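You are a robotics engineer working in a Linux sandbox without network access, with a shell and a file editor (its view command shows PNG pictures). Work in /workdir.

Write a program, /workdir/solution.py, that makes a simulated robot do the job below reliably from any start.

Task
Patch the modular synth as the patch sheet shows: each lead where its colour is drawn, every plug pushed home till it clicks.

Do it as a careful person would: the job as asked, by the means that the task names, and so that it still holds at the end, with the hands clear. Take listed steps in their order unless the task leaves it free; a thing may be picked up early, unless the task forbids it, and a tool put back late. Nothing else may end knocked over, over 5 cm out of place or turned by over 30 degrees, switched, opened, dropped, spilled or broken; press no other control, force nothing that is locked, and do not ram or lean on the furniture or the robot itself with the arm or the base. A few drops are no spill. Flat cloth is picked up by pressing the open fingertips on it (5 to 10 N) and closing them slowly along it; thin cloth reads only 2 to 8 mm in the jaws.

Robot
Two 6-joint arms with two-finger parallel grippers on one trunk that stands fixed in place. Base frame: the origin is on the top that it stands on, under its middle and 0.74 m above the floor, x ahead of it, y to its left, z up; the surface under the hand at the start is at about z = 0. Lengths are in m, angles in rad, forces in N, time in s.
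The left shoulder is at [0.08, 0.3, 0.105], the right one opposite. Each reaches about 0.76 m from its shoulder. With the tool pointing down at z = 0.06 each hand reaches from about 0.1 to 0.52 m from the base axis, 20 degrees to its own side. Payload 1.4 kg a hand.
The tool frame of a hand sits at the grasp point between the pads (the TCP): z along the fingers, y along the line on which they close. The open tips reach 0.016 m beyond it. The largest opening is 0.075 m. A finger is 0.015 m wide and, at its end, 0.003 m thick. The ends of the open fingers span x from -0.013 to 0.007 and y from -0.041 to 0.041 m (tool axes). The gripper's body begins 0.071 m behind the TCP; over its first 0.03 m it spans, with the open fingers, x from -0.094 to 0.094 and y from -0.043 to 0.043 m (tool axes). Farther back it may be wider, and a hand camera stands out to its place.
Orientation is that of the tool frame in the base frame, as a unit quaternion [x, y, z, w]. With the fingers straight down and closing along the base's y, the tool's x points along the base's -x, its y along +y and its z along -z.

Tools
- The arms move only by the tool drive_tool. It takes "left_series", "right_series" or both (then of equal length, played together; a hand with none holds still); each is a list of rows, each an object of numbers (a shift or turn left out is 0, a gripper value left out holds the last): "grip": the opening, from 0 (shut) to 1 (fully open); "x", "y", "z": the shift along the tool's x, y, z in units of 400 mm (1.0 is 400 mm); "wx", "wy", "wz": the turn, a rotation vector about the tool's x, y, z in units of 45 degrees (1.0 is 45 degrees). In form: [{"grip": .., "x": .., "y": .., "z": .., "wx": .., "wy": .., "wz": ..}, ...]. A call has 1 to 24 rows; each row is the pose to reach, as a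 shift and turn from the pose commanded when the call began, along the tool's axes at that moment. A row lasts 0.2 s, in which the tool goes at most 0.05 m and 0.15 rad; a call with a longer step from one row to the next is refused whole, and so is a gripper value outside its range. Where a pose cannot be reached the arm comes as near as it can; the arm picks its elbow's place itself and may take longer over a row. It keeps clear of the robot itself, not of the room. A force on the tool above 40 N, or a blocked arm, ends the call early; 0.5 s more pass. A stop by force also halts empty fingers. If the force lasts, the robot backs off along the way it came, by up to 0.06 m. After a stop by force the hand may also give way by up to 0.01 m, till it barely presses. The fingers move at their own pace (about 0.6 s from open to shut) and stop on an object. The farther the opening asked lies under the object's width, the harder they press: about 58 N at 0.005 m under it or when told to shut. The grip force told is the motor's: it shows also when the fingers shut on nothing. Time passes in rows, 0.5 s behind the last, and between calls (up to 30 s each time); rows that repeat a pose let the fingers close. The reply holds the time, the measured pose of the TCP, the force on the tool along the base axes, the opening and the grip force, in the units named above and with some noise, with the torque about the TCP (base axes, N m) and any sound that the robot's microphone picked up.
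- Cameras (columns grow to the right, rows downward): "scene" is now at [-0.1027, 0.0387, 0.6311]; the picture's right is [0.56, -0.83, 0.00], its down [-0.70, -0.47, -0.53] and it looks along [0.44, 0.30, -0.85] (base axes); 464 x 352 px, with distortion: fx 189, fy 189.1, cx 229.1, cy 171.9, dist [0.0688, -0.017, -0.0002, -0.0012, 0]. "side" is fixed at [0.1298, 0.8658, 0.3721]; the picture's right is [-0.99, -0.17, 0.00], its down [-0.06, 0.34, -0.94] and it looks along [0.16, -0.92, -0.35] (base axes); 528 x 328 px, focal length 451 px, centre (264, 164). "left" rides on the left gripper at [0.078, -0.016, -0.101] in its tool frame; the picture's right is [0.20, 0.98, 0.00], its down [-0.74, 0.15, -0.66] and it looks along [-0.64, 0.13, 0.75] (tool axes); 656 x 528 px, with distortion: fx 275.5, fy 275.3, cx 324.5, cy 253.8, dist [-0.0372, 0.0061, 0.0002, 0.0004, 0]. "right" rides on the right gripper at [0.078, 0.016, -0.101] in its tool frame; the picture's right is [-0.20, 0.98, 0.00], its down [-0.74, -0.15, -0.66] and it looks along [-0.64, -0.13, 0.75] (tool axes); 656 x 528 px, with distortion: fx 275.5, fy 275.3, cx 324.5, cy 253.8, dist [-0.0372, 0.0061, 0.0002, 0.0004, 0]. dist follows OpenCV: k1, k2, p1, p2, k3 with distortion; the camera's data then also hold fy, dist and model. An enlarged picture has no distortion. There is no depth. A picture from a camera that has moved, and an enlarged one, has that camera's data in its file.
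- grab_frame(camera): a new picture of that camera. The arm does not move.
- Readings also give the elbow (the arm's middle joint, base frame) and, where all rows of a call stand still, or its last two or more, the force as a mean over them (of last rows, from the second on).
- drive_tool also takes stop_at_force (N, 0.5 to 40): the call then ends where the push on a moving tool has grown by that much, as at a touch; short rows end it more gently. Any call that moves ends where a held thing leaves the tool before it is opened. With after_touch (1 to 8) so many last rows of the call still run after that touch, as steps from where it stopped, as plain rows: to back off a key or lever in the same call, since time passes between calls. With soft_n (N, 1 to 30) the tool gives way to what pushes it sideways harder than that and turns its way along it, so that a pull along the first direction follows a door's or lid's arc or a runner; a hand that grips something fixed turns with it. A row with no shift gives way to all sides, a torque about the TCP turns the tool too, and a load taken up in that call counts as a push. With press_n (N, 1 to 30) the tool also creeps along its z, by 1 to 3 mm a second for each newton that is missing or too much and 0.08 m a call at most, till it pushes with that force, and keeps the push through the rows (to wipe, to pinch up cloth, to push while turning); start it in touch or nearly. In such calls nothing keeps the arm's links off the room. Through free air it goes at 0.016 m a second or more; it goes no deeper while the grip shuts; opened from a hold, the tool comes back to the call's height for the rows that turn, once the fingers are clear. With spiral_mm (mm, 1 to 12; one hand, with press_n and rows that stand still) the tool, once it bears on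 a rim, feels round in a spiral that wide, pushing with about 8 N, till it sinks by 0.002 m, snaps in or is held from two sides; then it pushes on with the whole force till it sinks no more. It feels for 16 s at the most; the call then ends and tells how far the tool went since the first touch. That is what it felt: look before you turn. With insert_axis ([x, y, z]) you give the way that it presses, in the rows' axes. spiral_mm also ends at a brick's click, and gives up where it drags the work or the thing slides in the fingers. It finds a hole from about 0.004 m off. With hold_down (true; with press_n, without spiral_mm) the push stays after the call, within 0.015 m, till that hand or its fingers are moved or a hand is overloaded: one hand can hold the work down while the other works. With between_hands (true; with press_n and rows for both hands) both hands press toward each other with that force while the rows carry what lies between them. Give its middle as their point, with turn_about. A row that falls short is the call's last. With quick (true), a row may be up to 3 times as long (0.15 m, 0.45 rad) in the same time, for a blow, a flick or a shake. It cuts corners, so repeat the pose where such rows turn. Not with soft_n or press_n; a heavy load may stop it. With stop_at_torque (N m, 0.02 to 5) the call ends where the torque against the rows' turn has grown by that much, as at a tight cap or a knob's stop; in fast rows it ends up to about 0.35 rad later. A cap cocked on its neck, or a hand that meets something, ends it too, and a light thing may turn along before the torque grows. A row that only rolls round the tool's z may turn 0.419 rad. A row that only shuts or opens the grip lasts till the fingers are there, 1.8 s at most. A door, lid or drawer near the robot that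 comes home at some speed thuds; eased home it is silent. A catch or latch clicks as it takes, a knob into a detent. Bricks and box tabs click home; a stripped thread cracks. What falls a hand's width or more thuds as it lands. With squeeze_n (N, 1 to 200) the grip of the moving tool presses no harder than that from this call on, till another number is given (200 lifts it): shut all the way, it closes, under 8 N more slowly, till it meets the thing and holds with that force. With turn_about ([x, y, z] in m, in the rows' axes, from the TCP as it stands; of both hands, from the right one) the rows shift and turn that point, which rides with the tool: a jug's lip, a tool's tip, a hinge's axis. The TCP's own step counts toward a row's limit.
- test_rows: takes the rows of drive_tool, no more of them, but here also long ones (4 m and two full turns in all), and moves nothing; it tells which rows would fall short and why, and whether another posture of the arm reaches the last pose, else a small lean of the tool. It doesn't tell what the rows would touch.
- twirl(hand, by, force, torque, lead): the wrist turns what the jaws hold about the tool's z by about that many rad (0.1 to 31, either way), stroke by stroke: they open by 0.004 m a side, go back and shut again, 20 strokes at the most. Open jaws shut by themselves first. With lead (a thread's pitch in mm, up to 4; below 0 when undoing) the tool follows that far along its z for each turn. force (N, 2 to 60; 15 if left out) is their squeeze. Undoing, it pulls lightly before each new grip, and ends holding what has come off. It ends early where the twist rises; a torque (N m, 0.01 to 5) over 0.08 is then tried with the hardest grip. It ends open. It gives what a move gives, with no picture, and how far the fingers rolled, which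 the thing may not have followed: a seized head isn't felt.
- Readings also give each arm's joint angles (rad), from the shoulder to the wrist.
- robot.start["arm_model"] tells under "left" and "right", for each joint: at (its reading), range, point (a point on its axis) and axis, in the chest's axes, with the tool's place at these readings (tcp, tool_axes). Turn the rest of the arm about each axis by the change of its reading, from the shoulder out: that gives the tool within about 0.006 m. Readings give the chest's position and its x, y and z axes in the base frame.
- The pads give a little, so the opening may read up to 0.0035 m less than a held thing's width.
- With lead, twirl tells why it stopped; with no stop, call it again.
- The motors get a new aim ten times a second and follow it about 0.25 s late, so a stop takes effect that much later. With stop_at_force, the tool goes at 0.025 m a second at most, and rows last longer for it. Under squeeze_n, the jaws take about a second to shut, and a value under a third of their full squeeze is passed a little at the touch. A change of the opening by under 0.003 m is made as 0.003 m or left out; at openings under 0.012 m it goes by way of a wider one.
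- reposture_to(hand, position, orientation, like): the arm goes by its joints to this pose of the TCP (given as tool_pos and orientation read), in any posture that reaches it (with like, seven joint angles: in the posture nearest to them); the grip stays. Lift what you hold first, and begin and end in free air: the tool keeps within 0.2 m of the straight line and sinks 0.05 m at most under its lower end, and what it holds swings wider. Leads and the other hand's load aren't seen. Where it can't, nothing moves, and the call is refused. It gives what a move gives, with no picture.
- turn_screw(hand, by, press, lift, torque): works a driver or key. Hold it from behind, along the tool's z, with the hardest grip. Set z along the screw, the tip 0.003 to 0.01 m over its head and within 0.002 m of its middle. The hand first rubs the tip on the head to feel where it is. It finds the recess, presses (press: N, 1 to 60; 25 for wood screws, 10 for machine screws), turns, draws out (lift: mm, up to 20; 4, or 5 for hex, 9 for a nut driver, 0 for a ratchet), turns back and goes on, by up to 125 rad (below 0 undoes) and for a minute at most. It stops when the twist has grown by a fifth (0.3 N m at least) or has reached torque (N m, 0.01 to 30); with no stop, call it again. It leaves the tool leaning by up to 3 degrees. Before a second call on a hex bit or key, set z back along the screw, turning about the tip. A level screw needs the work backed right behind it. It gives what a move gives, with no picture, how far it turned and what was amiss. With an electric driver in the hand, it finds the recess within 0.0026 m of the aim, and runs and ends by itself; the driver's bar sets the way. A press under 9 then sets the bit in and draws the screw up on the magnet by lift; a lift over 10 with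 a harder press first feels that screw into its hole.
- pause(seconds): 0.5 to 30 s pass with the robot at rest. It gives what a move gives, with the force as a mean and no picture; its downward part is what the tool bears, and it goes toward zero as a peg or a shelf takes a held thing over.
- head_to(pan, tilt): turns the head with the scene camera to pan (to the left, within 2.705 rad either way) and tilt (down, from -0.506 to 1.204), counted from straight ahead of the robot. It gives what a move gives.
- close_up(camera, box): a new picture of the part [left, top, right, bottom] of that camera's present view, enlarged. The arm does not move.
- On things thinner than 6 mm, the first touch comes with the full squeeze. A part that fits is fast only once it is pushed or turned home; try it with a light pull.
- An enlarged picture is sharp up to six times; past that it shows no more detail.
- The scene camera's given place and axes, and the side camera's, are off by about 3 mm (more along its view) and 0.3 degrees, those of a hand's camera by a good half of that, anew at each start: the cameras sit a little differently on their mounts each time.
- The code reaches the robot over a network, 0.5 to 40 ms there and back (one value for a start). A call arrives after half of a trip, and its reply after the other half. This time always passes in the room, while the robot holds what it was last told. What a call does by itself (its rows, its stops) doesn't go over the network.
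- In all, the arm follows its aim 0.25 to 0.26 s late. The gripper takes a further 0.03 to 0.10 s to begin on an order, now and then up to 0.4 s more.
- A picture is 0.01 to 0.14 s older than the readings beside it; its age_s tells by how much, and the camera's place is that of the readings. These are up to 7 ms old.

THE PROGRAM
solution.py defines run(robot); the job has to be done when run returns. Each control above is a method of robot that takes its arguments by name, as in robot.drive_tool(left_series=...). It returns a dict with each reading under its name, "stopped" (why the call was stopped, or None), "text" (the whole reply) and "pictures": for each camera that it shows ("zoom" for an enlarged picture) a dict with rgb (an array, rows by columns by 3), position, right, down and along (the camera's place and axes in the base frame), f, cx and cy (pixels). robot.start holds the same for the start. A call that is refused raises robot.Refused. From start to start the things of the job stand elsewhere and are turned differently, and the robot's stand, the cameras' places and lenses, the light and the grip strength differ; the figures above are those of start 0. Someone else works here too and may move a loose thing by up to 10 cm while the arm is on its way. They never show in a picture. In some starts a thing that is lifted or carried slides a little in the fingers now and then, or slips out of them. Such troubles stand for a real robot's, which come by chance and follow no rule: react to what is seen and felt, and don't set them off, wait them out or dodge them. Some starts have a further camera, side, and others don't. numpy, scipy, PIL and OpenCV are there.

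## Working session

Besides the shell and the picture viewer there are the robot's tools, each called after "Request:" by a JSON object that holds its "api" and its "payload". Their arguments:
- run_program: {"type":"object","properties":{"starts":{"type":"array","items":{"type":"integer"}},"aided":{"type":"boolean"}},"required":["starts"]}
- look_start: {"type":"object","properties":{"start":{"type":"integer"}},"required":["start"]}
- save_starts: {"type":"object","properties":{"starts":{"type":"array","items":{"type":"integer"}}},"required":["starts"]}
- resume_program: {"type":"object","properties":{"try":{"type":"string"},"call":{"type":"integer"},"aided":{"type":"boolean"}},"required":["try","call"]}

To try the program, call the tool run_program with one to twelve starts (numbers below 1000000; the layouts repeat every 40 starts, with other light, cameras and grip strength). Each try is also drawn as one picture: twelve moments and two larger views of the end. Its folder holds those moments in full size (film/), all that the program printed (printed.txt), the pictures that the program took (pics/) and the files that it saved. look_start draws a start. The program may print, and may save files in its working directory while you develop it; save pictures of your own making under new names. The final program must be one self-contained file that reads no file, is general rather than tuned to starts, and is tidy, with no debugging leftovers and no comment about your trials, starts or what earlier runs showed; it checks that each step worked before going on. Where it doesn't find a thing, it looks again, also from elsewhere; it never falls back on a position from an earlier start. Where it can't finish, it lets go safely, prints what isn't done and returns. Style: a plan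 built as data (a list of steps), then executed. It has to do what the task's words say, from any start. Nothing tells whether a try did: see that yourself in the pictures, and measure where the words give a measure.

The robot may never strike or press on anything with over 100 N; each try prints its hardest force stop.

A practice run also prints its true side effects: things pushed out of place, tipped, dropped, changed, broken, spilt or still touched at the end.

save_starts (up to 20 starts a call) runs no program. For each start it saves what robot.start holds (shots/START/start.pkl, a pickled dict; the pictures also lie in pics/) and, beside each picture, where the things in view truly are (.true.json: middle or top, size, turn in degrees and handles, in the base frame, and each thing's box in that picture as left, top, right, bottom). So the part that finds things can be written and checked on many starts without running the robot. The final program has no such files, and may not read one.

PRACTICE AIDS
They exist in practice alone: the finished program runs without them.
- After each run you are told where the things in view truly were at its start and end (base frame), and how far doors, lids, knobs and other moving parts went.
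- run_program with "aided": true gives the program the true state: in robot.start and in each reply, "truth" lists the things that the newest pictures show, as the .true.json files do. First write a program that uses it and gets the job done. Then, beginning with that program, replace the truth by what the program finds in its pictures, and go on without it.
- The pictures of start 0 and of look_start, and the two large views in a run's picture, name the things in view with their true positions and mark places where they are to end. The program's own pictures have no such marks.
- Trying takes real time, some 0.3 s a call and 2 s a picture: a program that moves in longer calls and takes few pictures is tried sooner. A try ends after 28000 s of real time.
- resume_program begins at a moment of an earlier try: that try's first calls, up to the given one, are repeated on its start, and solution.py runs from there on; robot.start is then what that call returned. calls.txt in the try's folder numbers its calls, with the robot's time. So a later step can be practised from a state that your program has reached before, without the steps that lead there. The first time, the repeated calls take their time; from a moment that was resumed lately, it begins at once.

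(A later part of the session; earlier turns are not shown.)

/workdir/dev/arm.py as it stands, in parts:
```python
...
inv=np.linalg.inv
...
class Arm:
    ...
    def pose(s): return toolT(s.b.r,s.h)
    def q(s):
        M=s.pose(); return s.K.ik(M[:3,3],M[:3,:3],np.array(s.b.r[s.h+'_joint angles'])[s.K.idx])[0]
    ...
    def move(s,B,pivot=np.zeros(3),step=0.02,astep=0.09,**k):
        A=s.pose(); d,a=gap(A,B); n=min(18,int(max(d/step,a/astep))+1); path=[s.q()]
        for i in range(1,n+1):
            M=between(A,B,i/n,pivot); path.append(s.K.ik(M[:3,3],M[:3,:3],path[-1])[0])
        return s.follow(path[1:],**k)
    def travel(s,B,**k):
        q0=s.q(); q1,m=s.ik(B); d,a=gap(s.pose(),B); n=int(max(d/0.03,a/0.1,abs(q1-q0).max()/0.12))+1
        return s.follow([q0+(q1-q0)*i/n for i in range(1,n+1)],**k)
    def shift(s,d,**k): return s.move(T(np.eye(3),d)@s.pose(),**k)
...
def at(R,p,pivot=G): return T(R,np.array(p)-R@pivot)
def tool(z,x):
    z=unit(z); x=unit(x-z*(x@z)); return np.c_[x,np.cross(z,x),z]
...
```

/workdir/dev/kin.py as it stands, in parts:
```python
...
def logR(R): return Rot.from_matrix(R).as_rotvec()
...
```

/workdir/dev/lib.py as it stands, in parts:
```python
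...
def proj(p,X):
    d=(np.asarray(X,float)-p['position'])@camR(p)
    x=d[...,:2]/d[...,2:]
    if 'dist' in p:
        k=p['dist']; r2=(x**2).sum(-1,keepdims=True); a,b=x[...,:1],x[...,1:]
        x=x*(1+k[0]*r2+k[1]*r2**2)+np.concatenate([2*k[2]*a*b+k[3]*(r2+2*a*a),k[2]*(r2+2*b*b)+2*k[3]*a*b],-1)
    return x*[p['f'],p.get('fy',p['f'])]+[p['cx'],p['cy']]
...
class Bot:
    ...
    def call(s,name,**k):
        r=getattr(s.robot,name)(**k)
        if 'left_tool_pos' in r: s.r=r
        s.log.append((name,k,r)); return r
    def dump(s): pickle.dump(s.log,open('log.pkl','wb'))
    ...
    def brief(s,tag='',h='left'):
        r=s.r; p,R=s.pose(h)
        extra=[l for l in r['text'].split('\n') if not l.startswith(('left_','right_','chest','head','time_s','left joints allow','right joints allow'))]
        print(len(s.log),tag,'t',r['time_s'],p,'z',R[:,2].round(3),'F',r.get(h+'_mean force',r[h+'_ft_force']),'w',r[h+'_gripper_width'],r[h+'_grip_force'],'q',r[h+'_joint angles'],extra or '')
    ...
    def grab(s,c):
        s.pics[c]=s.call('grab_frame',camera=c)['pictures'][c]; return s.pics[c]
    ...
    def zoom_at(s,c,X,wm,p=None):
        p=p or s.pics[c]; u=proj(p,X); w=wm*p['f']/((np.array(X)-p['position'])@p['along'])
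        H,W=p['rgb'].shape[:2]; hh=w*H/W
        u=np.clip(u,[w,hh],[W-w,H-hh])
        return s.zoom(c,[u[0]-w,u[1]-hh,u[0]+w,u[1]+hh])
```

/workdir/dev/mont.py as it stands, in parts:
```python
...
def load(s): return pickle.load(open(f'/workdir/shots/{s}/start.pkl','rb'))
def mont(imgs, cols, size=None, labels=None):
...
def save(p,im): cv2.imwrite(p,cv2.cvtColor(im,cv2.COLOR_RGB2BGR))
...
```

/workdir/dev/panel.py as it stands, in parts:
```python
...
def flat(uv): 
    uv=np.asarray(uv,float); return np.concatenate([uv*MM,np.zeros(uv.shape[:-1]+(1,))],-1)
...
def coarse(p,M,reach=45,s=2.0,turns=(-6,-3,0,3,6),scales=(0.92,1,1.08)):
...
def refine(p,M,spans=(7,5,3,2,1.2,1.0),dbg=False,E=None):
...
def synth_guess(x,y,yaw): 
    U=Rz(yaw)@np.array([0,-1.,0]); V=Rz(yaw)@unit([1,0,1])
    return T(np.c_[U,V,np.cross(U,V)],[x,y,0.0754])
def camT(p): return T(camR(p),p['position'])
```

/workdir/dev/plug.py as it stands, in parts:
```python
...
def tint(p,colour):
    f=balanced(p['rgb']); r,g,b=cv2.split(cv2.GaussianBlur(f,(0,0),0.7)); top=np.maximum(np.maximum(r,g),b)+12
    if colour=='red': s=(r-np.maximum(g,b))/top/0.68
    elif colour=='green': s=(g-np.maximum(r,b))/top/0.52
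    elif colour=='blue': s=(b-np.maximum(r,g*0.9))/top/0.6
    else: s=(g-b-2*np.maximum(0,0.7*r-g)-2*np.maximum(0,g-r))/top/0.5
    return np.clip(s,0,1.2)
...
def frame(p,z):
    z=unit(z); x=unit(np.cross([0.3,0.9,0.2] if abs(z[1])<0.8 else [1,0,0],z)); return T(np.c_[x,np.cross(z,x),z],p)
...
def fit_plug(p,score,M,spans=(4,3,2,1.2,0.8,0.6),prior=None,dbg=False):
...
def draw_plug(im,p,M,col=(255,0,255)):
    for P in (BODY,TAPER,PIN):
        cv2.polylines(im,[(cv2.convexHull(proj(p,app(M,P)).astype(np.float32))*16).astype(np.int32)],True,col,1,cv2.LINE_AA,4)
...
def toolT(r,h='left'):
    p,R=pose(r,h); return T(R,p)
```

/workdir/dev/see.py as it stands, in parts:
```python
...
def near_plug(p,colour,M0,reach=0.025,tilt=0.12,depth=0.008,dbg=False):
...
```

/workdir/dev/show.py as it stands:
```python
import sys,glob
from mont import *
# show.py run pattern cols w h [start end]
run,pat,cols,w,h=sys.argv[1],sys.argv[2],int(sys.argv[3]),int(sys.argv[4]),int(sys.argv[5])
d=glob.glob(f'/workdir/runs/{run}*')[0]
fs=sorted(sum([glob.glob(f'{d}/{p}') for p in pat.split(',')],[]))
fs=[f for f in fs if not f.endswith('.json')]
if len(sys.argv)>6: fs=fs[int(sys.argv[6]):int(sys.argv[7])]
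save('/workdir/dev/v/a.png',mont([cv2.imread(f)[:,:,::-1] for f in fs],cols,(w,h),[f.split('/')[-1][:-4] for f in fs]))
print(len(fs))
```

View /workdir/dev/v/a.png

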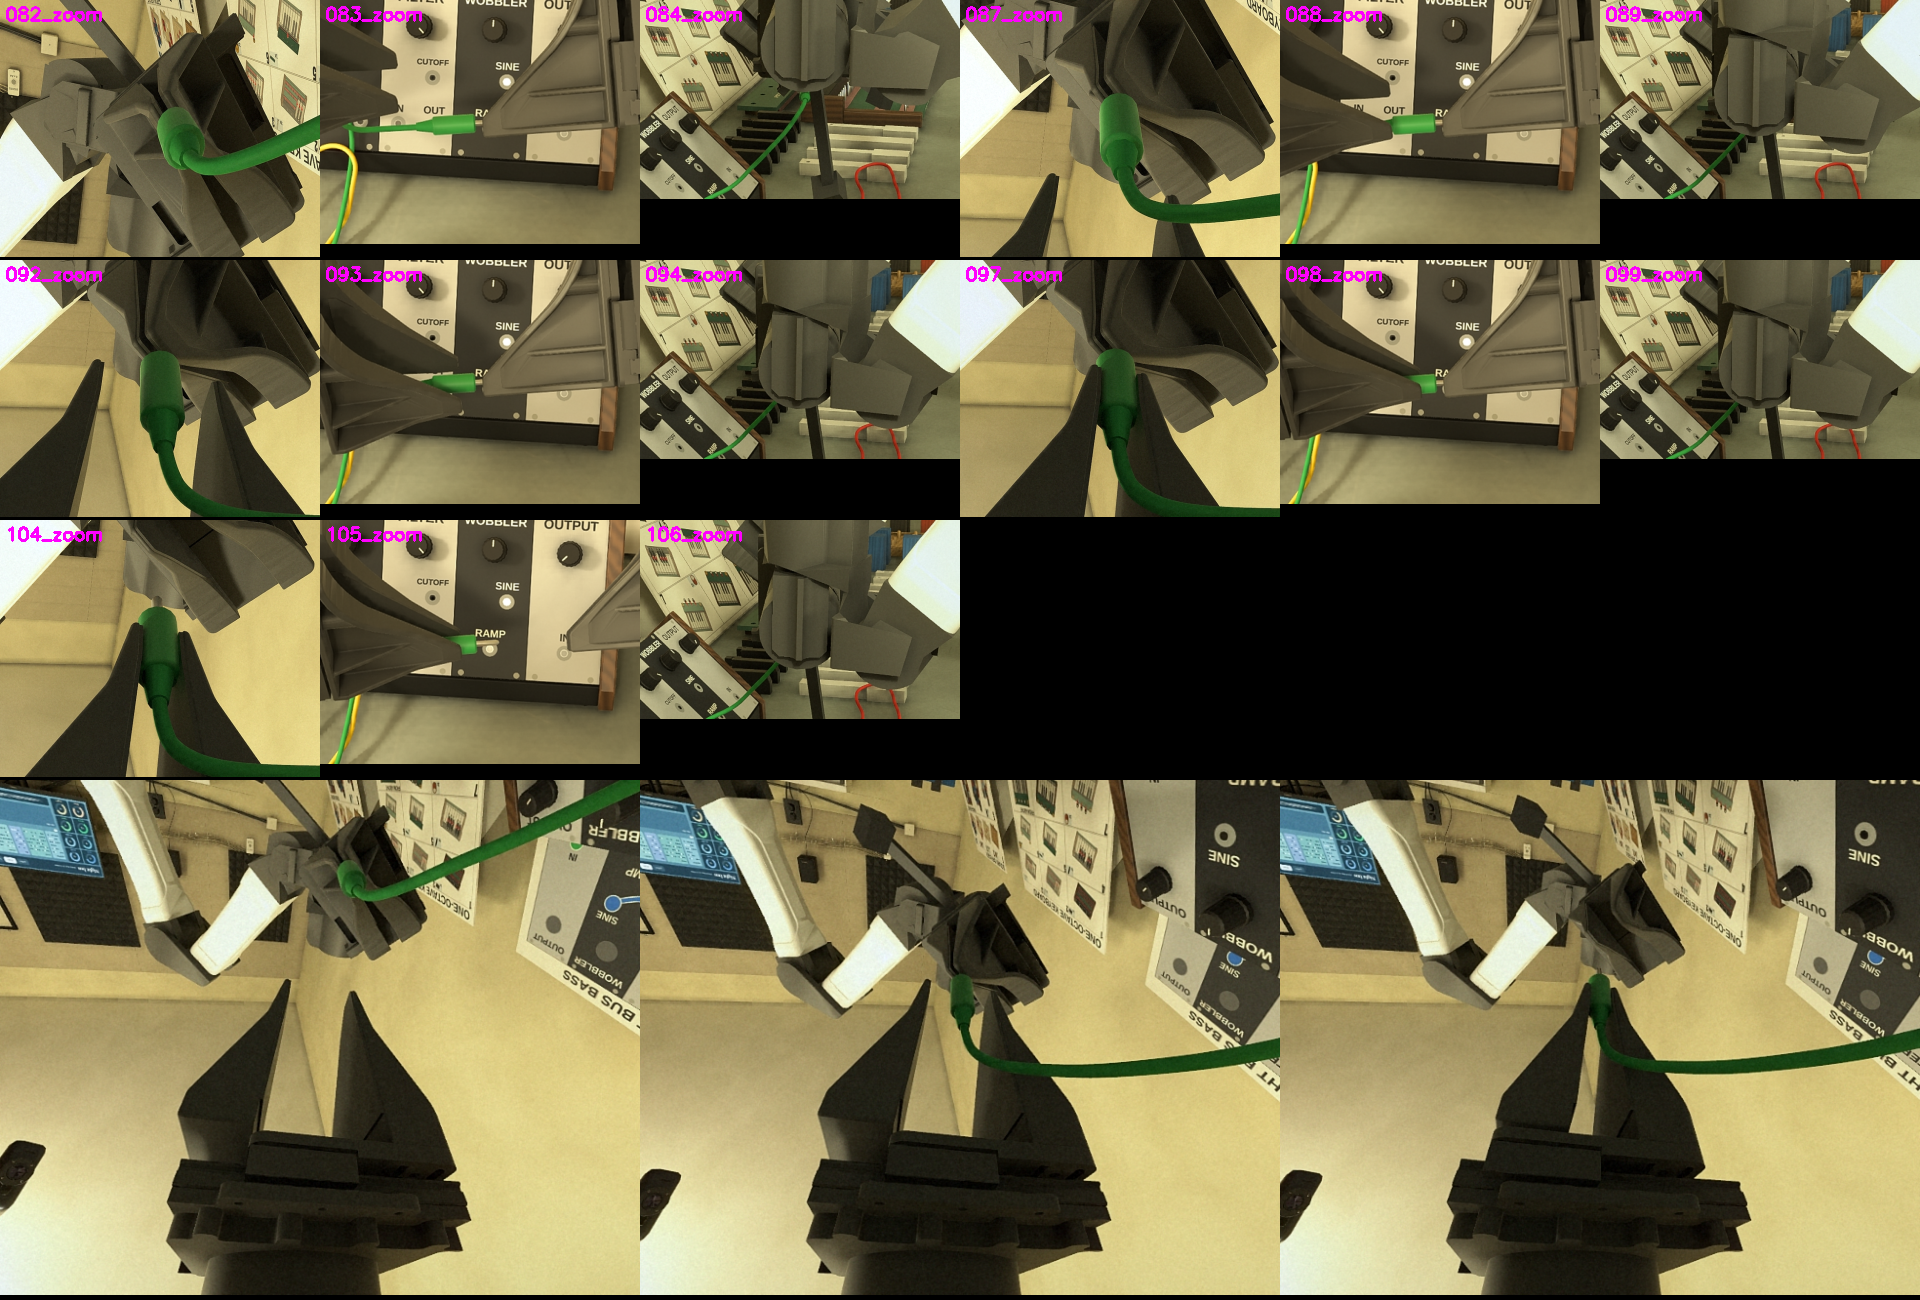

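```bash
cd /workdir; tail -1 runs/021_start0/calls.txt; cat > solution.py <<'E'
import sys; sys.path.insert(0,'/workdir/dev')
from see import *
from mont import load
def run(robot):
    b=Bot(robot); st=load(0); L=Arm(b,st); R=Arm(b,st,'right')
    L.aim=L.q()+np.array([11,14,10,-15,21,-13])*1e-3; L.known[:]=True
    b.grab('scene'); b.grab('side')
    R.shift([0,-0.08,0.03]); R.travel(at(DOWN,[0.3,-0.25,0.18]))
    Pn=synth_guess(0.431,0.143,0.9); J=flat(JACKS['filter out']); H=frame([0.0018,-0.0008,0.0265],[0,0,1]); tip=app(H,[0,0,0.014])
    def aim(h): return at(tool(-Pn[:3,2],-Pn[:3,1]),app(Pn,J+[0,0,h]),tip)
    L.travel(aim(0.06))
    for h in (0.02,0.005,None):
        p=b.grab('left'); Pn,sc=coarse(p,Pn); Pn,good=refine(p,Pn); print('   panel',round(sc,2),good.mean().round(2),Pn[:3,3],Pn[:3,2])
        z=b.zoom_at('left',app(L.pose(),tip),0.04); Q,g=near_plug(z,'green',L.pose()@H,reach=0.01)
        print('   tip on panel',((app(inv(Pn)@Q,[0,0,0.014])-J)*1000).round(1),((app(inv(Pn)@L.pose(),tip)-J)*1000).round(1)); b.zoom_at('side',app(Pn,J),0.06)
        if h: L.move(aim(h),pivot=tip,step=0.01,hold=2)
    r=b.call('drive_tool',left_series=[{}]*3,press_n=25,spiral_mm=5); b.brief('spiral')
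    b.grab('left'); b.zoom_at('left',app(L.pose(),tip),0.04); b.zoom_at('side',app(Pn,J),0.06)
    b.dump()
E
```

```text
94 53.8 s close_up
```

Request:
{"api": "resume_program", "payload": {"try": "runs/021_start0", "call": 94}}

```text
start 0: the program ran to its end; ended at 72 s after 20 calls; force stops 0; side effects: modular green lead b is still touched; picture: runs/022_start0/film.png
truly, at the start (base frame, m): yellow synth lead middle [0.24, 0.356, 0.004]; yellow patch plug middle [0.201, 0.257, 0.006], turned -11.0 degrees; yellow patch plug middle [0.237, 0.252, 0.006], turned -9.0 degrees; red synth lead middle [0.263, -0.039, 0.009]; red patch plug middle [0.219, 0.056, 0.006], turned -7.0 degrees; red patch plug middle [0.256, 0.067, 0.006], turned -173.0 degrees; blue synth lead middle [0.252, 0.047, 0.003]; blue patch plug middle [0.249, 0.153, 0.006], turned 6.0 degrees; blue patch plug middle [0.287, 0.147, 0.006], turned 69.0 degrees; green synth lead middle [0.288, 0.379, 0.003]; green patch plug middle [0.287, 0.274, 0.006], turned -172.0 degrees; green patch plug middle [0.325, 0.279, 0.006], turned 15.0 degrees; sequencer knob middle [0.446, 0.255, 0.103], turned to 141.3 degrees (shut 0.0, open 270.0); oscillator knob middle [0.448, 0.199, 0.103], turned to 0.0 degrees (shut 0.0, open 270.0); black piano key middle [0.448, -0.27, 0.014], turned -89.0 degrees; black piano key middle [0.443, -0.229, 0.014], turned -90.0 degrees
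truly, at the end (base frame, m): yellow synth lead middle [0.303, 0.194, 0.003]; yellow patch plug middle [0.223, 0.262, 0.006], turned 58.0 degrees; yellow patch plug middle [0.213, 0.243, 0.006], turned 40.0 degrees; red synth lead middle [0.263, -0.039, 0.009]; red patch plug middle [0.219, 0.056, 0.006], turned -7.0 degrees; red patch plug middle [0.256, 0.067, 0.006], turned -173.0 degrees; blue synth lead middle [0.252, 0.047, 0.003]; blue patch plug middle [0.249, 0.153, 0.006], turned 6.0 degrees; blue patch plug middle [0.287, 0.147, 0.006], turned 128.0 degrees; green synth lead middle [0.335, 0.168, 0.028]; green patch plug middle [0.219, 0.219, 0.006], turned 58.0 degrees; green patch plug middle [0.394, 0.129, 0.053], turned -62.0 degrees; modular synth middle [0.445, 0.143, 0.063], turned -89.0 degrees; filter knob middle [0.449, 0.143, 0.103], turned to 270.0 degrees (shut 0.0, open 270.0); wobbler knob middle [0.45, 0.087, 0.103], turned to 135.0 degrees (shut 0.0, open 270.0); oscillator knob middle [0.448, 0.199, 0.103], turned to 0.0 degrees (shut 0.0, open 270.0)
truly, parts that move: sequencer knob turns from 0 (shut) to 270 (open) degrees: 141.3 at the start, 141.3 to 141.3 on the way, 141.3 at the end; oscillator knob turns from 0 (shut) to 270 (open) degrees: 0 at the start, 0 to 0 on the way, 0 at the end; output knob turns from 0 (shut) to 270 (open) degrees: 0 at the start, 0 to 0 on the way, 0 at the end; wobbler knob turns from 0 (shut) to 270 (open) degrees: 135 at the start, 135 to 135 on the way, 135 at the end; filter knob turns from 0 (shut) to 270 (open) degrees: 270 at the start, 270 to 270 on the way, 270 at the end
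   err [-3.5 12.9 -0.5] u [ -8. -13.  13.  -3. -14.  13.] 3  t 55.3 [ 0.3229 -0.058   0.1849] z [-0.194  0.981  0.001] F [2.0, 0.7, -0.7] w 0.02 0.1 q [0.255, 0.159, 0.0, 2.299, -0.904, 0.059, 0.829] ['right hand out of reach, approached as far as the arm can: row 5 (row 5: joint 5 at its end (1 is at the shoulder); short by 0.018 m and 0.052 rad)']
   err [ 14.5  13.6 -10.9] u [ -8. -13. -19.  20.  14. -13.] 4  t 60.0 [ 0.3165 -0.2364  0.1811] z [ 0.032  0.066 -0.997] F [-0.2, 1.1, -1.5] w 0.02 0.1 q [0.175, 0.115, 0.0, 1.477, 1.508, 1.511, 0.19] ['right hand out of reach, approached as far as the arm can: row 21 (row 21: joint 4 at its end (1 is at the shoulder); short by 0.019 m and 0.07 rad)']
   err [ 0.5 -0.1  1.2] u [ 15.  -7. -20.  25.  29.  27.] 5  t 63.9 [0.3322 0.1286 0.1192] z [ 0.706 -0.001 -0.708] F [0.8, 1.2, 0.2] w 0.0101 58.1 q [0.744, -0.234, 0.0, 2.18, 0.56, 2.07, 0.583] 
   panel 0.48 0.33 [0.4316 0.1481 0.0696] [-0.6928 -0.0354  0.7203]
   near_plug: match 0.77 fit 0.34 off [ 5.9  6.  -2.2] turn [1.4 6.4 1.3]
   tip on panel [-0.8  5.  58.9] [ 5.5  4.1 64.8]
   err [-1.1  0.6  4.1] u [ -5.  28.  12. -31.  -4.  -1.] 9  t 66.1 [0.3597 0.1348 0.089 ] z [ 0.695  0.024 -0.718] F [-0.43, -0.49, 0.94] w 0.0101 57.8 q [0.668, -0.12, 0.0, 2.208, 0.419, 2.037, 0.496] 
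   panel 0.52 0.38 [0.4326 0.1476 0.0686] [-0.6897 -0.0372  0.7231]
   near_plug: match 0.78 fit 0.56 off [ 1.5  2.3 -1.1] turn [-1.6  0.6 -1.6]
   tip on panel [-2.8  2.1 23.1] [-1.1  2.  25. ]
   err [-0.8 -0.2  2.5] u [ -9.  18.   4. -33. -12.  -9.] 13  t 67.8 [0.3715 0.1338 0.0757] z [ 0.691  0.033 -0.722] F [-1.12, -0.16, 0.68] w 0.0101 57.8 q [0.648, -0.061, 0.0, 2.204, 0.363, 2.032, 0.483] 
   panel 0.53 0.43 [0.433 0.147 0.069] [-0.6889 -0.0369  0.7239]
   near_plug: match 0.79 fit 0.56 off [ 1.9  2.5 -0.9] turn [-1.5 -0.6 -1.5]
   tip on panel [-2.3  1.5  5.1] [-0.3  0.6  7.2]
17 spiral t 72.0 [0.3898 0.132  0.0599] z [ 0.691  0.015 -0.723] F [-6.36, 0.55, 6.25] w 0.0101 58.4 q [0.609, 0.016, 0.0, 2.203, 0.267, 1.991, 0.422] ['the left tool went since the first touch: [0.0066, 0.0001, -0.0066]', 'heard: snap', 'stopped in row 3 (left hand): it sank and bears again, or is held from two sides; the commanded pose is now the measured one']
```

```bash
cd /workdir/dev; python3 show.py 022 'pics/*zoom.png' 4 480 380 -8 100; python3 - <<'E'
import glob,cv2
from mont import *
fs=sorted(glob.glob('/workdir/runs/022_start0/pics/*left.png'))[-4:]
a=cv2.imread('v/a.png')[:,:,::-1]
save('v/a.png',np.vstack([a,mont([cv2.imread(f)[:,:,::-1] for f in (fs[0],fs[2],fs[3])],3,(640,520))]))
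E
```

```text
8
```

View /workdir/dev/v/a.png

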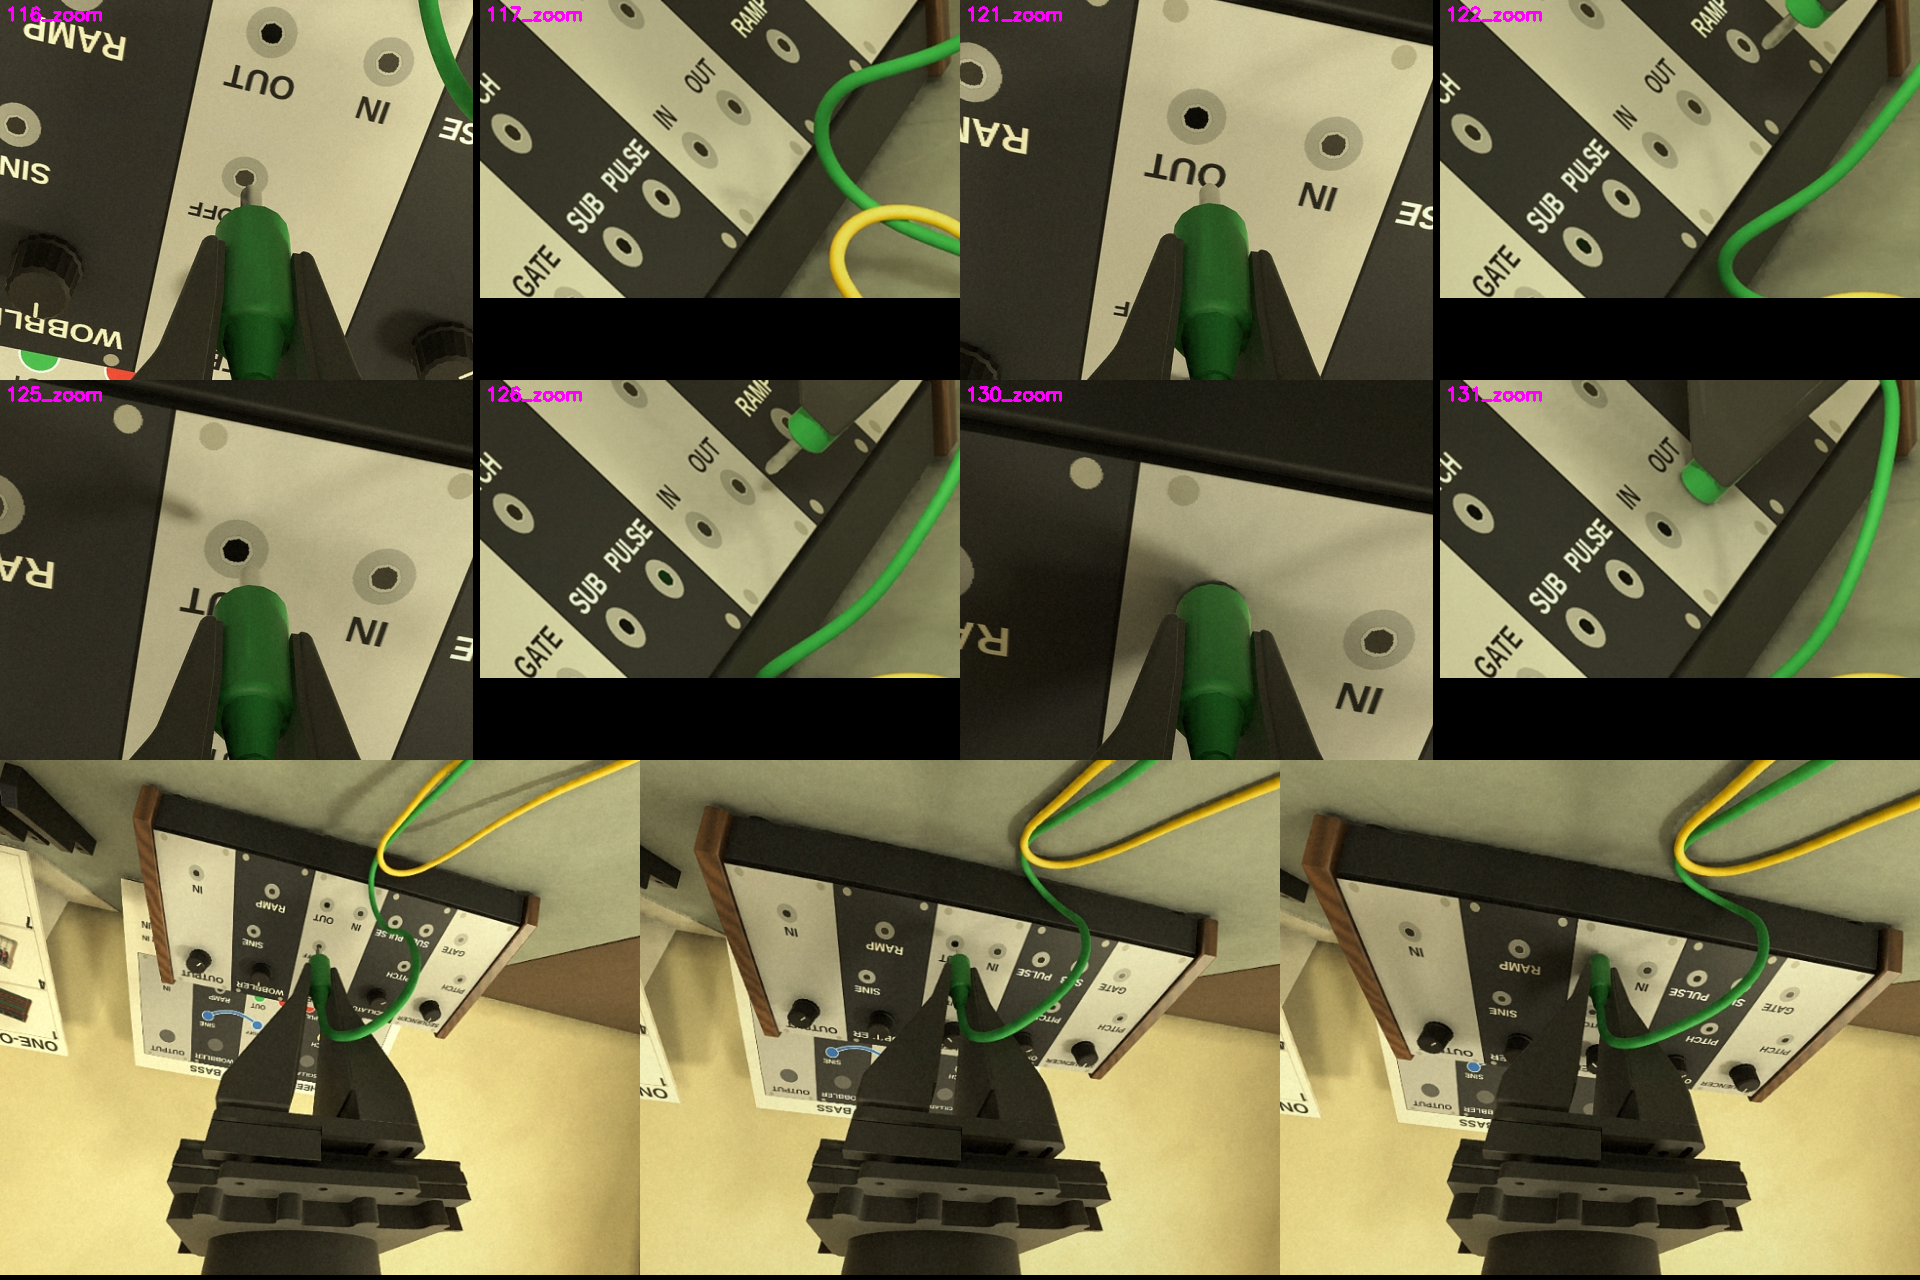

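```bash
cd /workdir/dev; cat > t1.py <<'E'
from see import *; from pics import *; from mont import *
H=frame([0.0018,-0.0008,0.0265],[0,0,1]); ims=[]
for run in (21,22):
  l=log(run); Tt=None; zs=[]
  for n,k,r in l:
    if 'left_tool_pos' in r: Tt=toolT(r)
    if n=='close_up' and k['camera']=='left': zs.append((r['pictures']['zoom'],Tt))
  for p,Tt in zs[-3:]:
    P,g,M1=near_plug(p,'green',Tt@H,reach=0.01,dbg=True); im=p['rgb'].copy(); 
    _,good,hit,e=fit_plug(p,tint(p,'green'),P,spans=(0.6,),dbg=True)
    im=np.clip(im*1.6,0,255).astype(np.uint8); draw_plug(im,p,P)
    for h,gd in zip(hit,good): cv2.circle(im,tuple(int(x) for x in h),1,(0,255,255) if gd else (255,0,0),-1)
    c=proj(p,app(P,[0,0,-0.01])).astype(int); ims.append(im[max(0,c[1]-130):c[1]+130,c[0]-80:c[0]+80]); Q=inv(Tt)@P; print(Q[:3,3]*1000,Q[:3,2],p['f'],p['rgb'].shape, app(inv(Tt),p['position']))
    ims.append(np.dstack([np.clip(tint(p,'green')*200,0,255).astype(np.uint8)]*3)[max(0,c[1]-130):c[1]+130,c[0]-80:c[0]+80])
save('v/a.png',mont(ims,6,(320,520)))
E
python3 t1.py
```

```text
   near_plug: match 0.72 fit 0.98 off [ 1.9 -0.2  0.2] turn [ 1.4  0.3 -1.2]
[ 1.6677  1.0565 27.101 ] [ 0.0241 -0.0208  0.9995] 1006.5 (527, 656, 3) [ 0.0784 -0.0178 -0.1015]
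   near_plug: match 0.72 fit 0.56 off [-0.2  0.5 -0.3] turn [ 2.9  0.6 -3.2]
[ 2.0854 -0.8776 25.992 ] [ 0.0503 -0.0572  0.9971] 993.1 (527, 656, 3) [ 0.078  -0.0179 -0.1016]
   near_plug: match 0.69 fit 0.6 off [ 1.  -2.3  1.8] turn [-3.5 -0.8 -1.1]
[-0.018  -0.3161 28.9187] [-0.0629 -0.0182  0.9979] 1000.6 (527, 656, 3) [ 0.078  -0.0177 -0.1016]
   near_plug: match 0.78 fit 0.56 off [ 1.5  2.3 -1.1] turn [-1.6  0.6 -1.6]
[ 1.6082  1.5084 28.3894] [ 0.0098 -0.0399  0.9992] 1284.3 (527, 656, 3) [ 0.0792 -0.0159 -0.1016]
   near_plug: match 0.79 fit 0.56 off [ 1.9  2.5 -0.9] turn [-1.5 -0.6 -1.5]
[ 1.1068  1.659  28.6142] [-0.0116 -0.0367  0.9993] 1295.5 (527, 656, 3) [ 0.0792 -0.0157 -0.1019]
   near_plug: match 0.78 fit 0.59 off [ 4.   3.  -1.7] turn [-1.5  0.6 -1.5]
[ 0.2247  2.2487 30.5722] [ 0.009  -0.0377  0.9992] 1284.3 (527, 656, 3) [ 0.079  -0.0157 -0.1017]
```

View /workdir/dev/v/a.png

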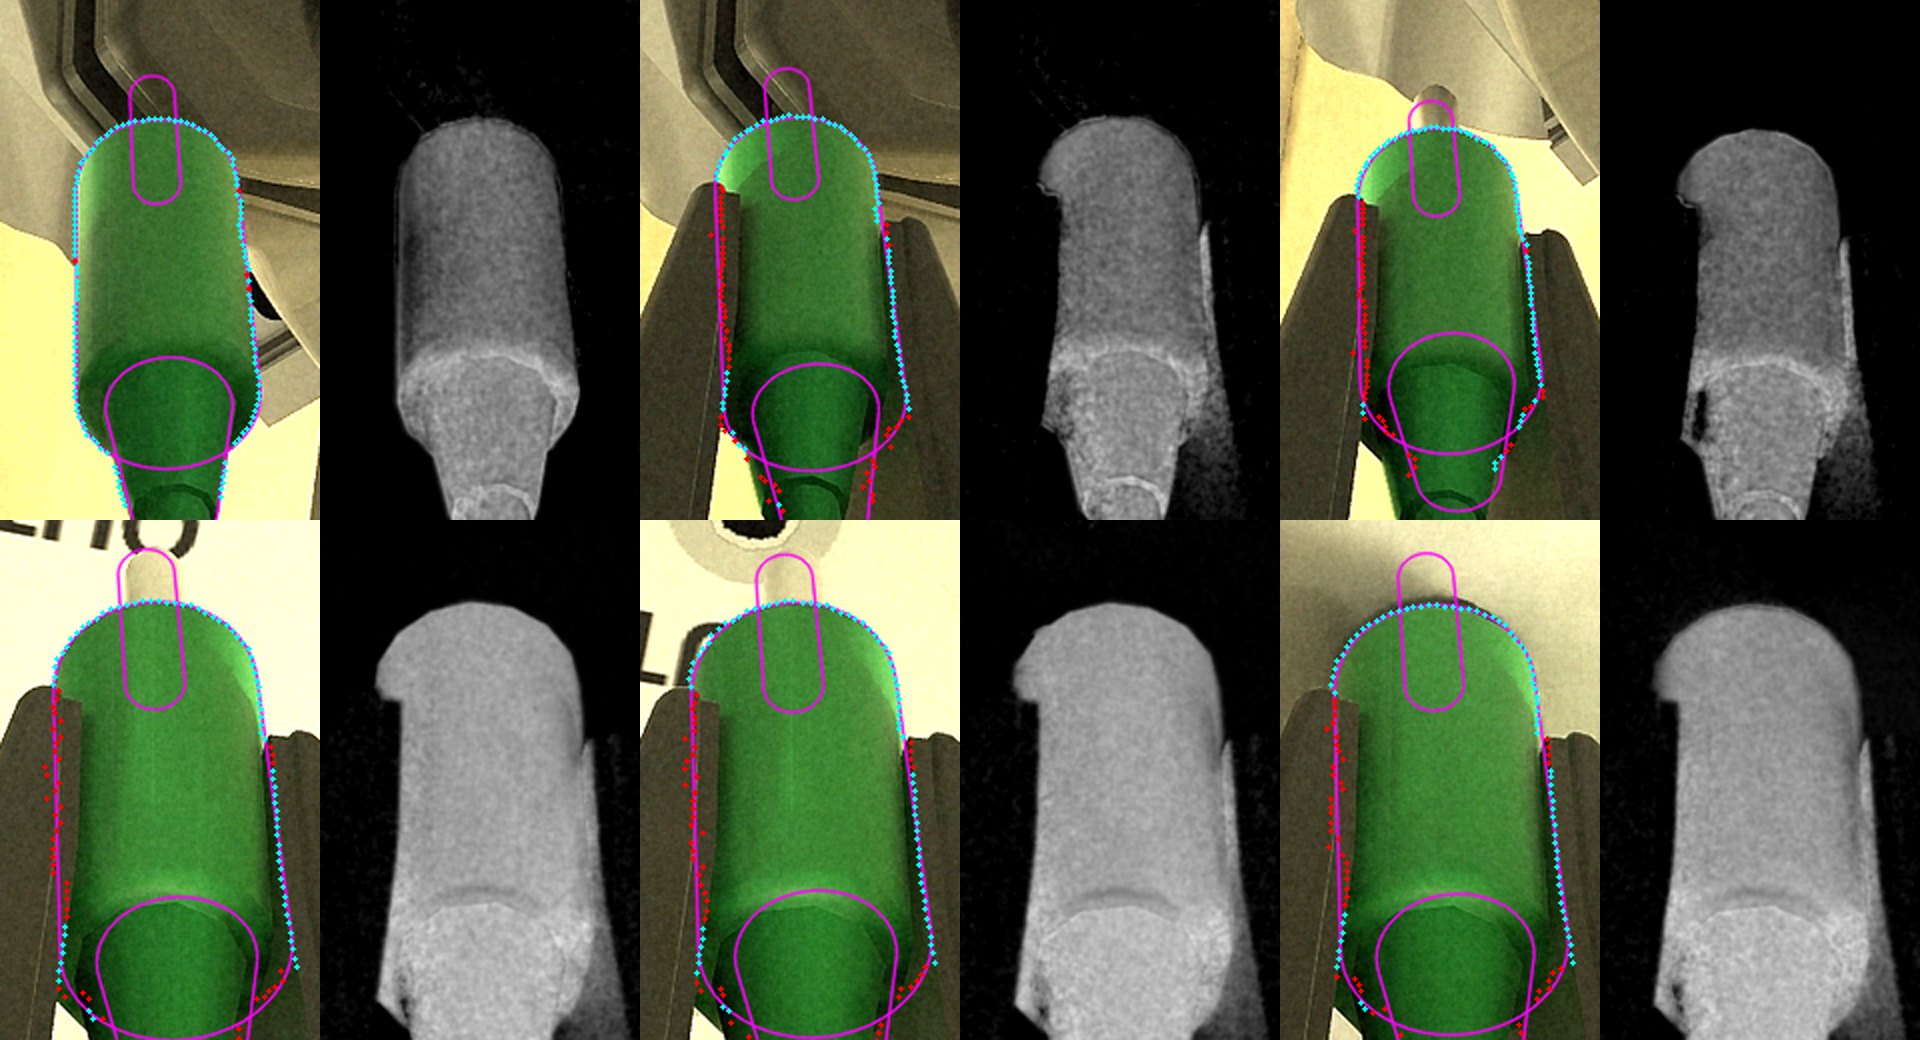

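```bash
cd /workdir/dev; cat > t2.py <<'E'
from see import *; from pics import *; from mont import *
ref={}
for s in (0,1,2):
    st=load(s)
    for h in ('left','right'):
        C=inv(toolT(st,h))@camT(st['pictures'][h]); ref.setdefault(h,C); print(s,h,(C[:3,3]*1000).round(1),np.degrees(logR(ref[h][:3,:3].T@C[:3,:3])).round(2))
for run in (7,19,20,21,22):
  for n,k,r in log(run):
    if n=='grab_frame' and k['camera'] in('left','right'):
        h=k['camera']; C=inv(toolT(r,h))@camT(r['pictures'][h]); print(run,h,(C[:3,3]*1000).round(1),np.degrees(logR(ref[h][:3,:3].T@C[:3,:3])).round(2),r[h+'_joint angles'])
print(ref)
E
python3 t2.py
```

```text
0 left [  79.   -15.6 -100.6] [0. 0. 0.]
0 right [  77.7   16.1 -100.5] [0. 0. 0.]
1 left [  76.6  -16.6 -100.4] [-0.11 -0.09  0.04]
1 right [  77.7   16.3 -100.4] [-0.04  0.02  0.09]
2 left [  76.7  -17.3 -100.6] [ 0.04 -0.15 -0.11]
2 right [  77.6   16.  -100.8] [-0.1  -0.06 -0.16]Traceback (most recent call last):
  File "/workdir/dev/t2.py", line 10, in <module>
    h=k['camera']; C=inv(toolT(r,h))@camT(r['pictures'][h]); print(run,h,(C[:3,3]*1000).round(1),np.degrees(logR(ref[h][:3,:3].T@C[:3,:3])).round(2),r[h+'_joint angles'])
                         ~~~~~^^^^^
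  File "/workdir/dev/plug.py", line 97, in toolT
    p,R=pose(r,h); return T(R,p)
        ~~~~^^^^^
  File "/workdir/dev/lib.py", line 9, in pose
    def pose(r,h): return np.array(r[h+'_tool_pos']), Rot.from_quat(r[h+'_orientation']).as_matrix()
                                   ~^^^^^^^^^^^^^^^
KeyError: 'left_tool_pos'
```

```bash
cd /workdir/dev; cat > t2.py <<'E'
from see import *; from pics import *; from mont import *
ref={}
st=load(0)
for h in ('left','right'):
    C=inv(toolT(st,h))@camT(st['pictures'][h]); ref.setdefault(h,C)
for run in (7,19,20,21,22):
  last=None
  for n,k,r in log(run):
    if 'left_tool_pos' in r: last=r
    if n=='grab_frame' and k['camera'] in('left','right') and last:
        h=k['camera']; C=inv(toolT(last,h))@camT(r['pictures'][h]); print(run,h,(C[:3,3]*1000).round(1),np.degrees(logR(ref[h][:3,:3].T@C[:3,:3])).round(2),last[h+'_joint angles'],r['pictures'][h].get('age_s'))
print(r.keys(), r['text'])
for s in range(0,40,4):
    st=load(s); print(s,[(inv(toolT(st,h))@camT(st['pictures'][h]))[:3,3].round(4)*1000 for h in ('left','right')],st['pictures']['left']['f'],st['pictures']['left']['rgb'].shape)
print([ (n,list(r.keys()),r['text']) for n,k,r in log(22) if n=='grab_frame'][-1])
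E
python3 t2.py
```

```text
7 left [  78.3  -17.8 -100.8] [-0.11  0.    0.05] [-0.22, 0.047, 0.0, 2.178, 0.958, 0.909, -1.67] 0.03
7 left [  78.5  -17.3 -100.9] [-0.11 -0.07  0.  ] [-0.215, 0.086, 0.0, 2.231, 0.871, 0.908, -1.637] 0.014
7 left [  78.3  -17.5 -101.2] [ 0.01 -0.12 -0.04] [-0.215, 0.086, 0.0, 2.234, 0.88, 0.904, -1.62] 0.02
7 left [  78.4  -17.7 -101. ] [-0.02 -0.07  0.09] [-0.215, 0.038, 0.0, 2.164, 1.004, 0.904, -1.62] 0.021
7 left [  77.9  -17.1 -100.6] [ 0.03 -0.05  0.11] [0.752, 0.494, 0.0, 1.712, 1.503, 1.834, -0.339] 0.029
19 right [  77.7   15.6 -101. ] [-0.04  0.06  0.08] [0.7, -0.11, 0.0, 2.826, -1.138, 1.169, 0.785] 0.041
19 left [  77.1  -17.6 -101.4] [-0.04 -0.05  0.07] [0.464, -0.457, 0.0, 2.379, 0.435, 0.867, -1.585] 0.036
19 right [  78.1   15.8 -101.4] [-0.01  0.13  0.12] [0.737, -0.016, 0.0, 2.735, -1.141, 1.203, 0.784] 0.024
19 left [  77.1  -17.6 -101.4] [-0.05 -0.06  0.06] [0.464, -0.457, 0.0, 2.381, 0.435, 0.866, -1.585] 0.019
20 right [  77.8   15.7 -101.2] [0.02 0.09 0.03] [0.803, -0.103, 0.0, 2.702, -1.012, 1.269, 0.785] 0.032
20 right [  78.2   15.9 -101.4] [0.03 0.02 0.09] [0.82, -0.049, 0.0, 2.637, -1.009, 1.29, 0.785] 0.035
20 right [  78.4   16.  -101.3] [-0.07 -0.    0.04] [0.822, -0.047, 0.0, 2.637, -1.011, 1.29, 0.785] 0.019
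20 right [  78.1   15.8 -101.3] [0.05 0.07 0.08] [0.822, -0.044, 0.0, 2.637, -1.011, 1.29, 0.785] 0.045
20 right [  78.3   16.  -101.2] [-0.02  0.01  0.13] [0.822, -0.044, 0.0, 2.637, -1.011, 1.29, 0.785] 0.039
21 left [  78.2  -17.5 -101.7] [-0.06 -0.11  0.11] [0.009, -0.442, 0.0, 2.644, -0.623, 0.216, -0.021] 0.02
21 left [  78.3  -17.5 -101.3] [-0.05 -0.1   0.12] [0.08, -0.279, 0.0, 2.719, -0.881, 0.29, 0.005] 0.025
21 left [  78.4  -17.8 -101.5] [-0.09 -0.    0.09] [0.152, -0.201, 0.0, 2.742, -0.984, 0.36, 0.003] 0.019
21 left [  78.   -17.9 -101.6] [-0.05 -0.   -0.02] [0.155, -0.197, 0.0, 2.744, -0.993, 0.365, 0.003] 0.013
21 left [  78.   -17.7 -101.6] [-0.05 -0.15  0.11] [0.155, -0.197, 0.0, 2.744, -0.993, 0.365, 0.002] 0.042
22 left [  79.1  -15.9 -101.8] [-0.14 -0.07  0.1 ] [0.744, -0.234, 0.0, 2.18, 0.56, 2.07, 0.583] 0.023
22 left [  79.3  -15.9 -101.7] [-0.07 -0.06 -0.01] [0.668, -0.12, 0.0, 2.208, 0.419, 2.037, 0.496] 0.035
22 left [  79.2  -15.7 -101.9] [-0.13 -0.14  0.02] [0.648, -0.061, 0.0, 2.204, 0.363, 2.032, 0.483] 0.04
22 left [  79.   -15.7 -101.7] [-0.05 -0.03 -0.02] [0.609, 0.016, 0.0, 2.203, 0.267, 1.991, 0.422] 0.021
dict_keys(['stopped', 'text', '8.20 times; it has an f, cx and cy of its own', 'pictures']) 8.20 times; it has an f, cx and cy of its own
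0 [array([  79. ,  -15.6, -100.6]), array([  77.7,   16.1, -100.5])] 275.5 (528, 656, 3)
4 [array([  76.3,  -16.9, -100.6]), array([  77.5,   16. , -100.7])] 275.5 (528, 656, 3)
8 [array([  77.4,  -17.3, -100.5]), array([  77.7,   16. , -100.6])] 275.5 (528, 656, 3)
12 [array([  78.5,  -15.4, -100.8]), array([  77.6,   15.7, -100.6])] 275.5 (528, 656, 3)
16 [array([  77.1,  -17.5, -100.6]), array([  77.8,   15.6, -100.5])] 275.5 (528, 656, 3)
20 [array([  79.2,  -17.1, -100.4]), array([  77.6,   15.7, -100.4])] 275.5 (528, 656, 3)
24 [array([  79.2,  -16.4, -100.4]), array([  77.9,   16. , -100.3])] 275.5 (528, 656, 3)
28 [array([  77.8,  -15.3, -100.9]), array([  77.8,   16. , -100.5])] 275.5 (528, 656, 3)
32 [array([  79.1,  -16.2, -100.6]), array([  77.7,   16. , -100.8])] 275.5 (528, 656, 3)
36 [array([  77.2,  -17.2, -100.6]), array([  77.3,   15.8, -100.5])] 275.5 (528, 656, 3)
('grab_frame', ['stopped', 'text', 'taken', 'pictures'], 'taken')
```

```bash
cd /workdir/dev; cat > t2.py <<'E'
from see import *; from pics import *; from mont import *
ims=[]
for s in range(0,40,4):
    st=load(s); p=st['pictures']['left']; print(s,p['f'],p['fy'],p['cx'],p['cy'],p['dist'],st['left_gripper_width'])
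    Tt=toolT(st); q=dict(p); im=cv2.resize(p['rgb'][180:330,200:460],None,fx=2.4,fy=2.4,interpolation=cv2.INTER_CUBIC); im=np.clip(255*(im/255)**0.6,0,255).astype(np.uint8)
    q['position']=app(Tt,[0.0777,-0.016,-0.1006])
    for pp,c in ((p,(255,0,0)),(q,(0,255,255))):
      for y in (-0.0375,0.0375):
        u=(proj(pp,app(Tt,[0.005,y,0.0175]))+0.5-[200,180])*2.4-0.5; cv2.drawMarker(im,tuple(int(round(x)) for x in u),c,cv2.MARKER_CROSS,10)
    ims.append(im)
save('v/a.png',mont(ims[:9],3))
E
python3 t2.py
```

```text
0 275.5 275.3 324.5 253.8 [-0.0372  0.0061  0.0002  0.0004  0.    ] 0.075
4 275.5 275.3 324.5 253.8 [-0.0372  0.0061  0.0002  0.0004  0.    ] 0.075
8 275.5 275.3 324.5 253.8 [-0.0372  0.0061  0.0002  0.0004  0.    ] 0.0749
12 275.5 275.3 324.5 253.8 [-0.0372  0.0061  0.0002  0.0004  0.    ] 0.075
16 275.5 275.3 324.5 253.8 [-0.0372  0.0061  0.0002  0.0004  0.    ] 0.075
20 275.5 275.3 324.5 253.8 [-0.0372  0.0061  0.0002  0.0004  0.    ] 0.075
24 275.5 275.3 324.5 253.8 [-0.0372  0.0061  0.0002  0.0004  0.    ] 0.0751
28 275.5 275.3 324.5 253.8 [-0.0372  0.0061  0.0002  0.0004  0.    ] 0.075
32 275.5 275.3 324.5 253.8 [-0.0372  0.0061  0.0002  0.0004  0.    ] 0.0749
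36 275.5 275.3 324.5 253.8 [-0.0372  0.0061  0.0002  0.0004  0.    ] 0.075
```

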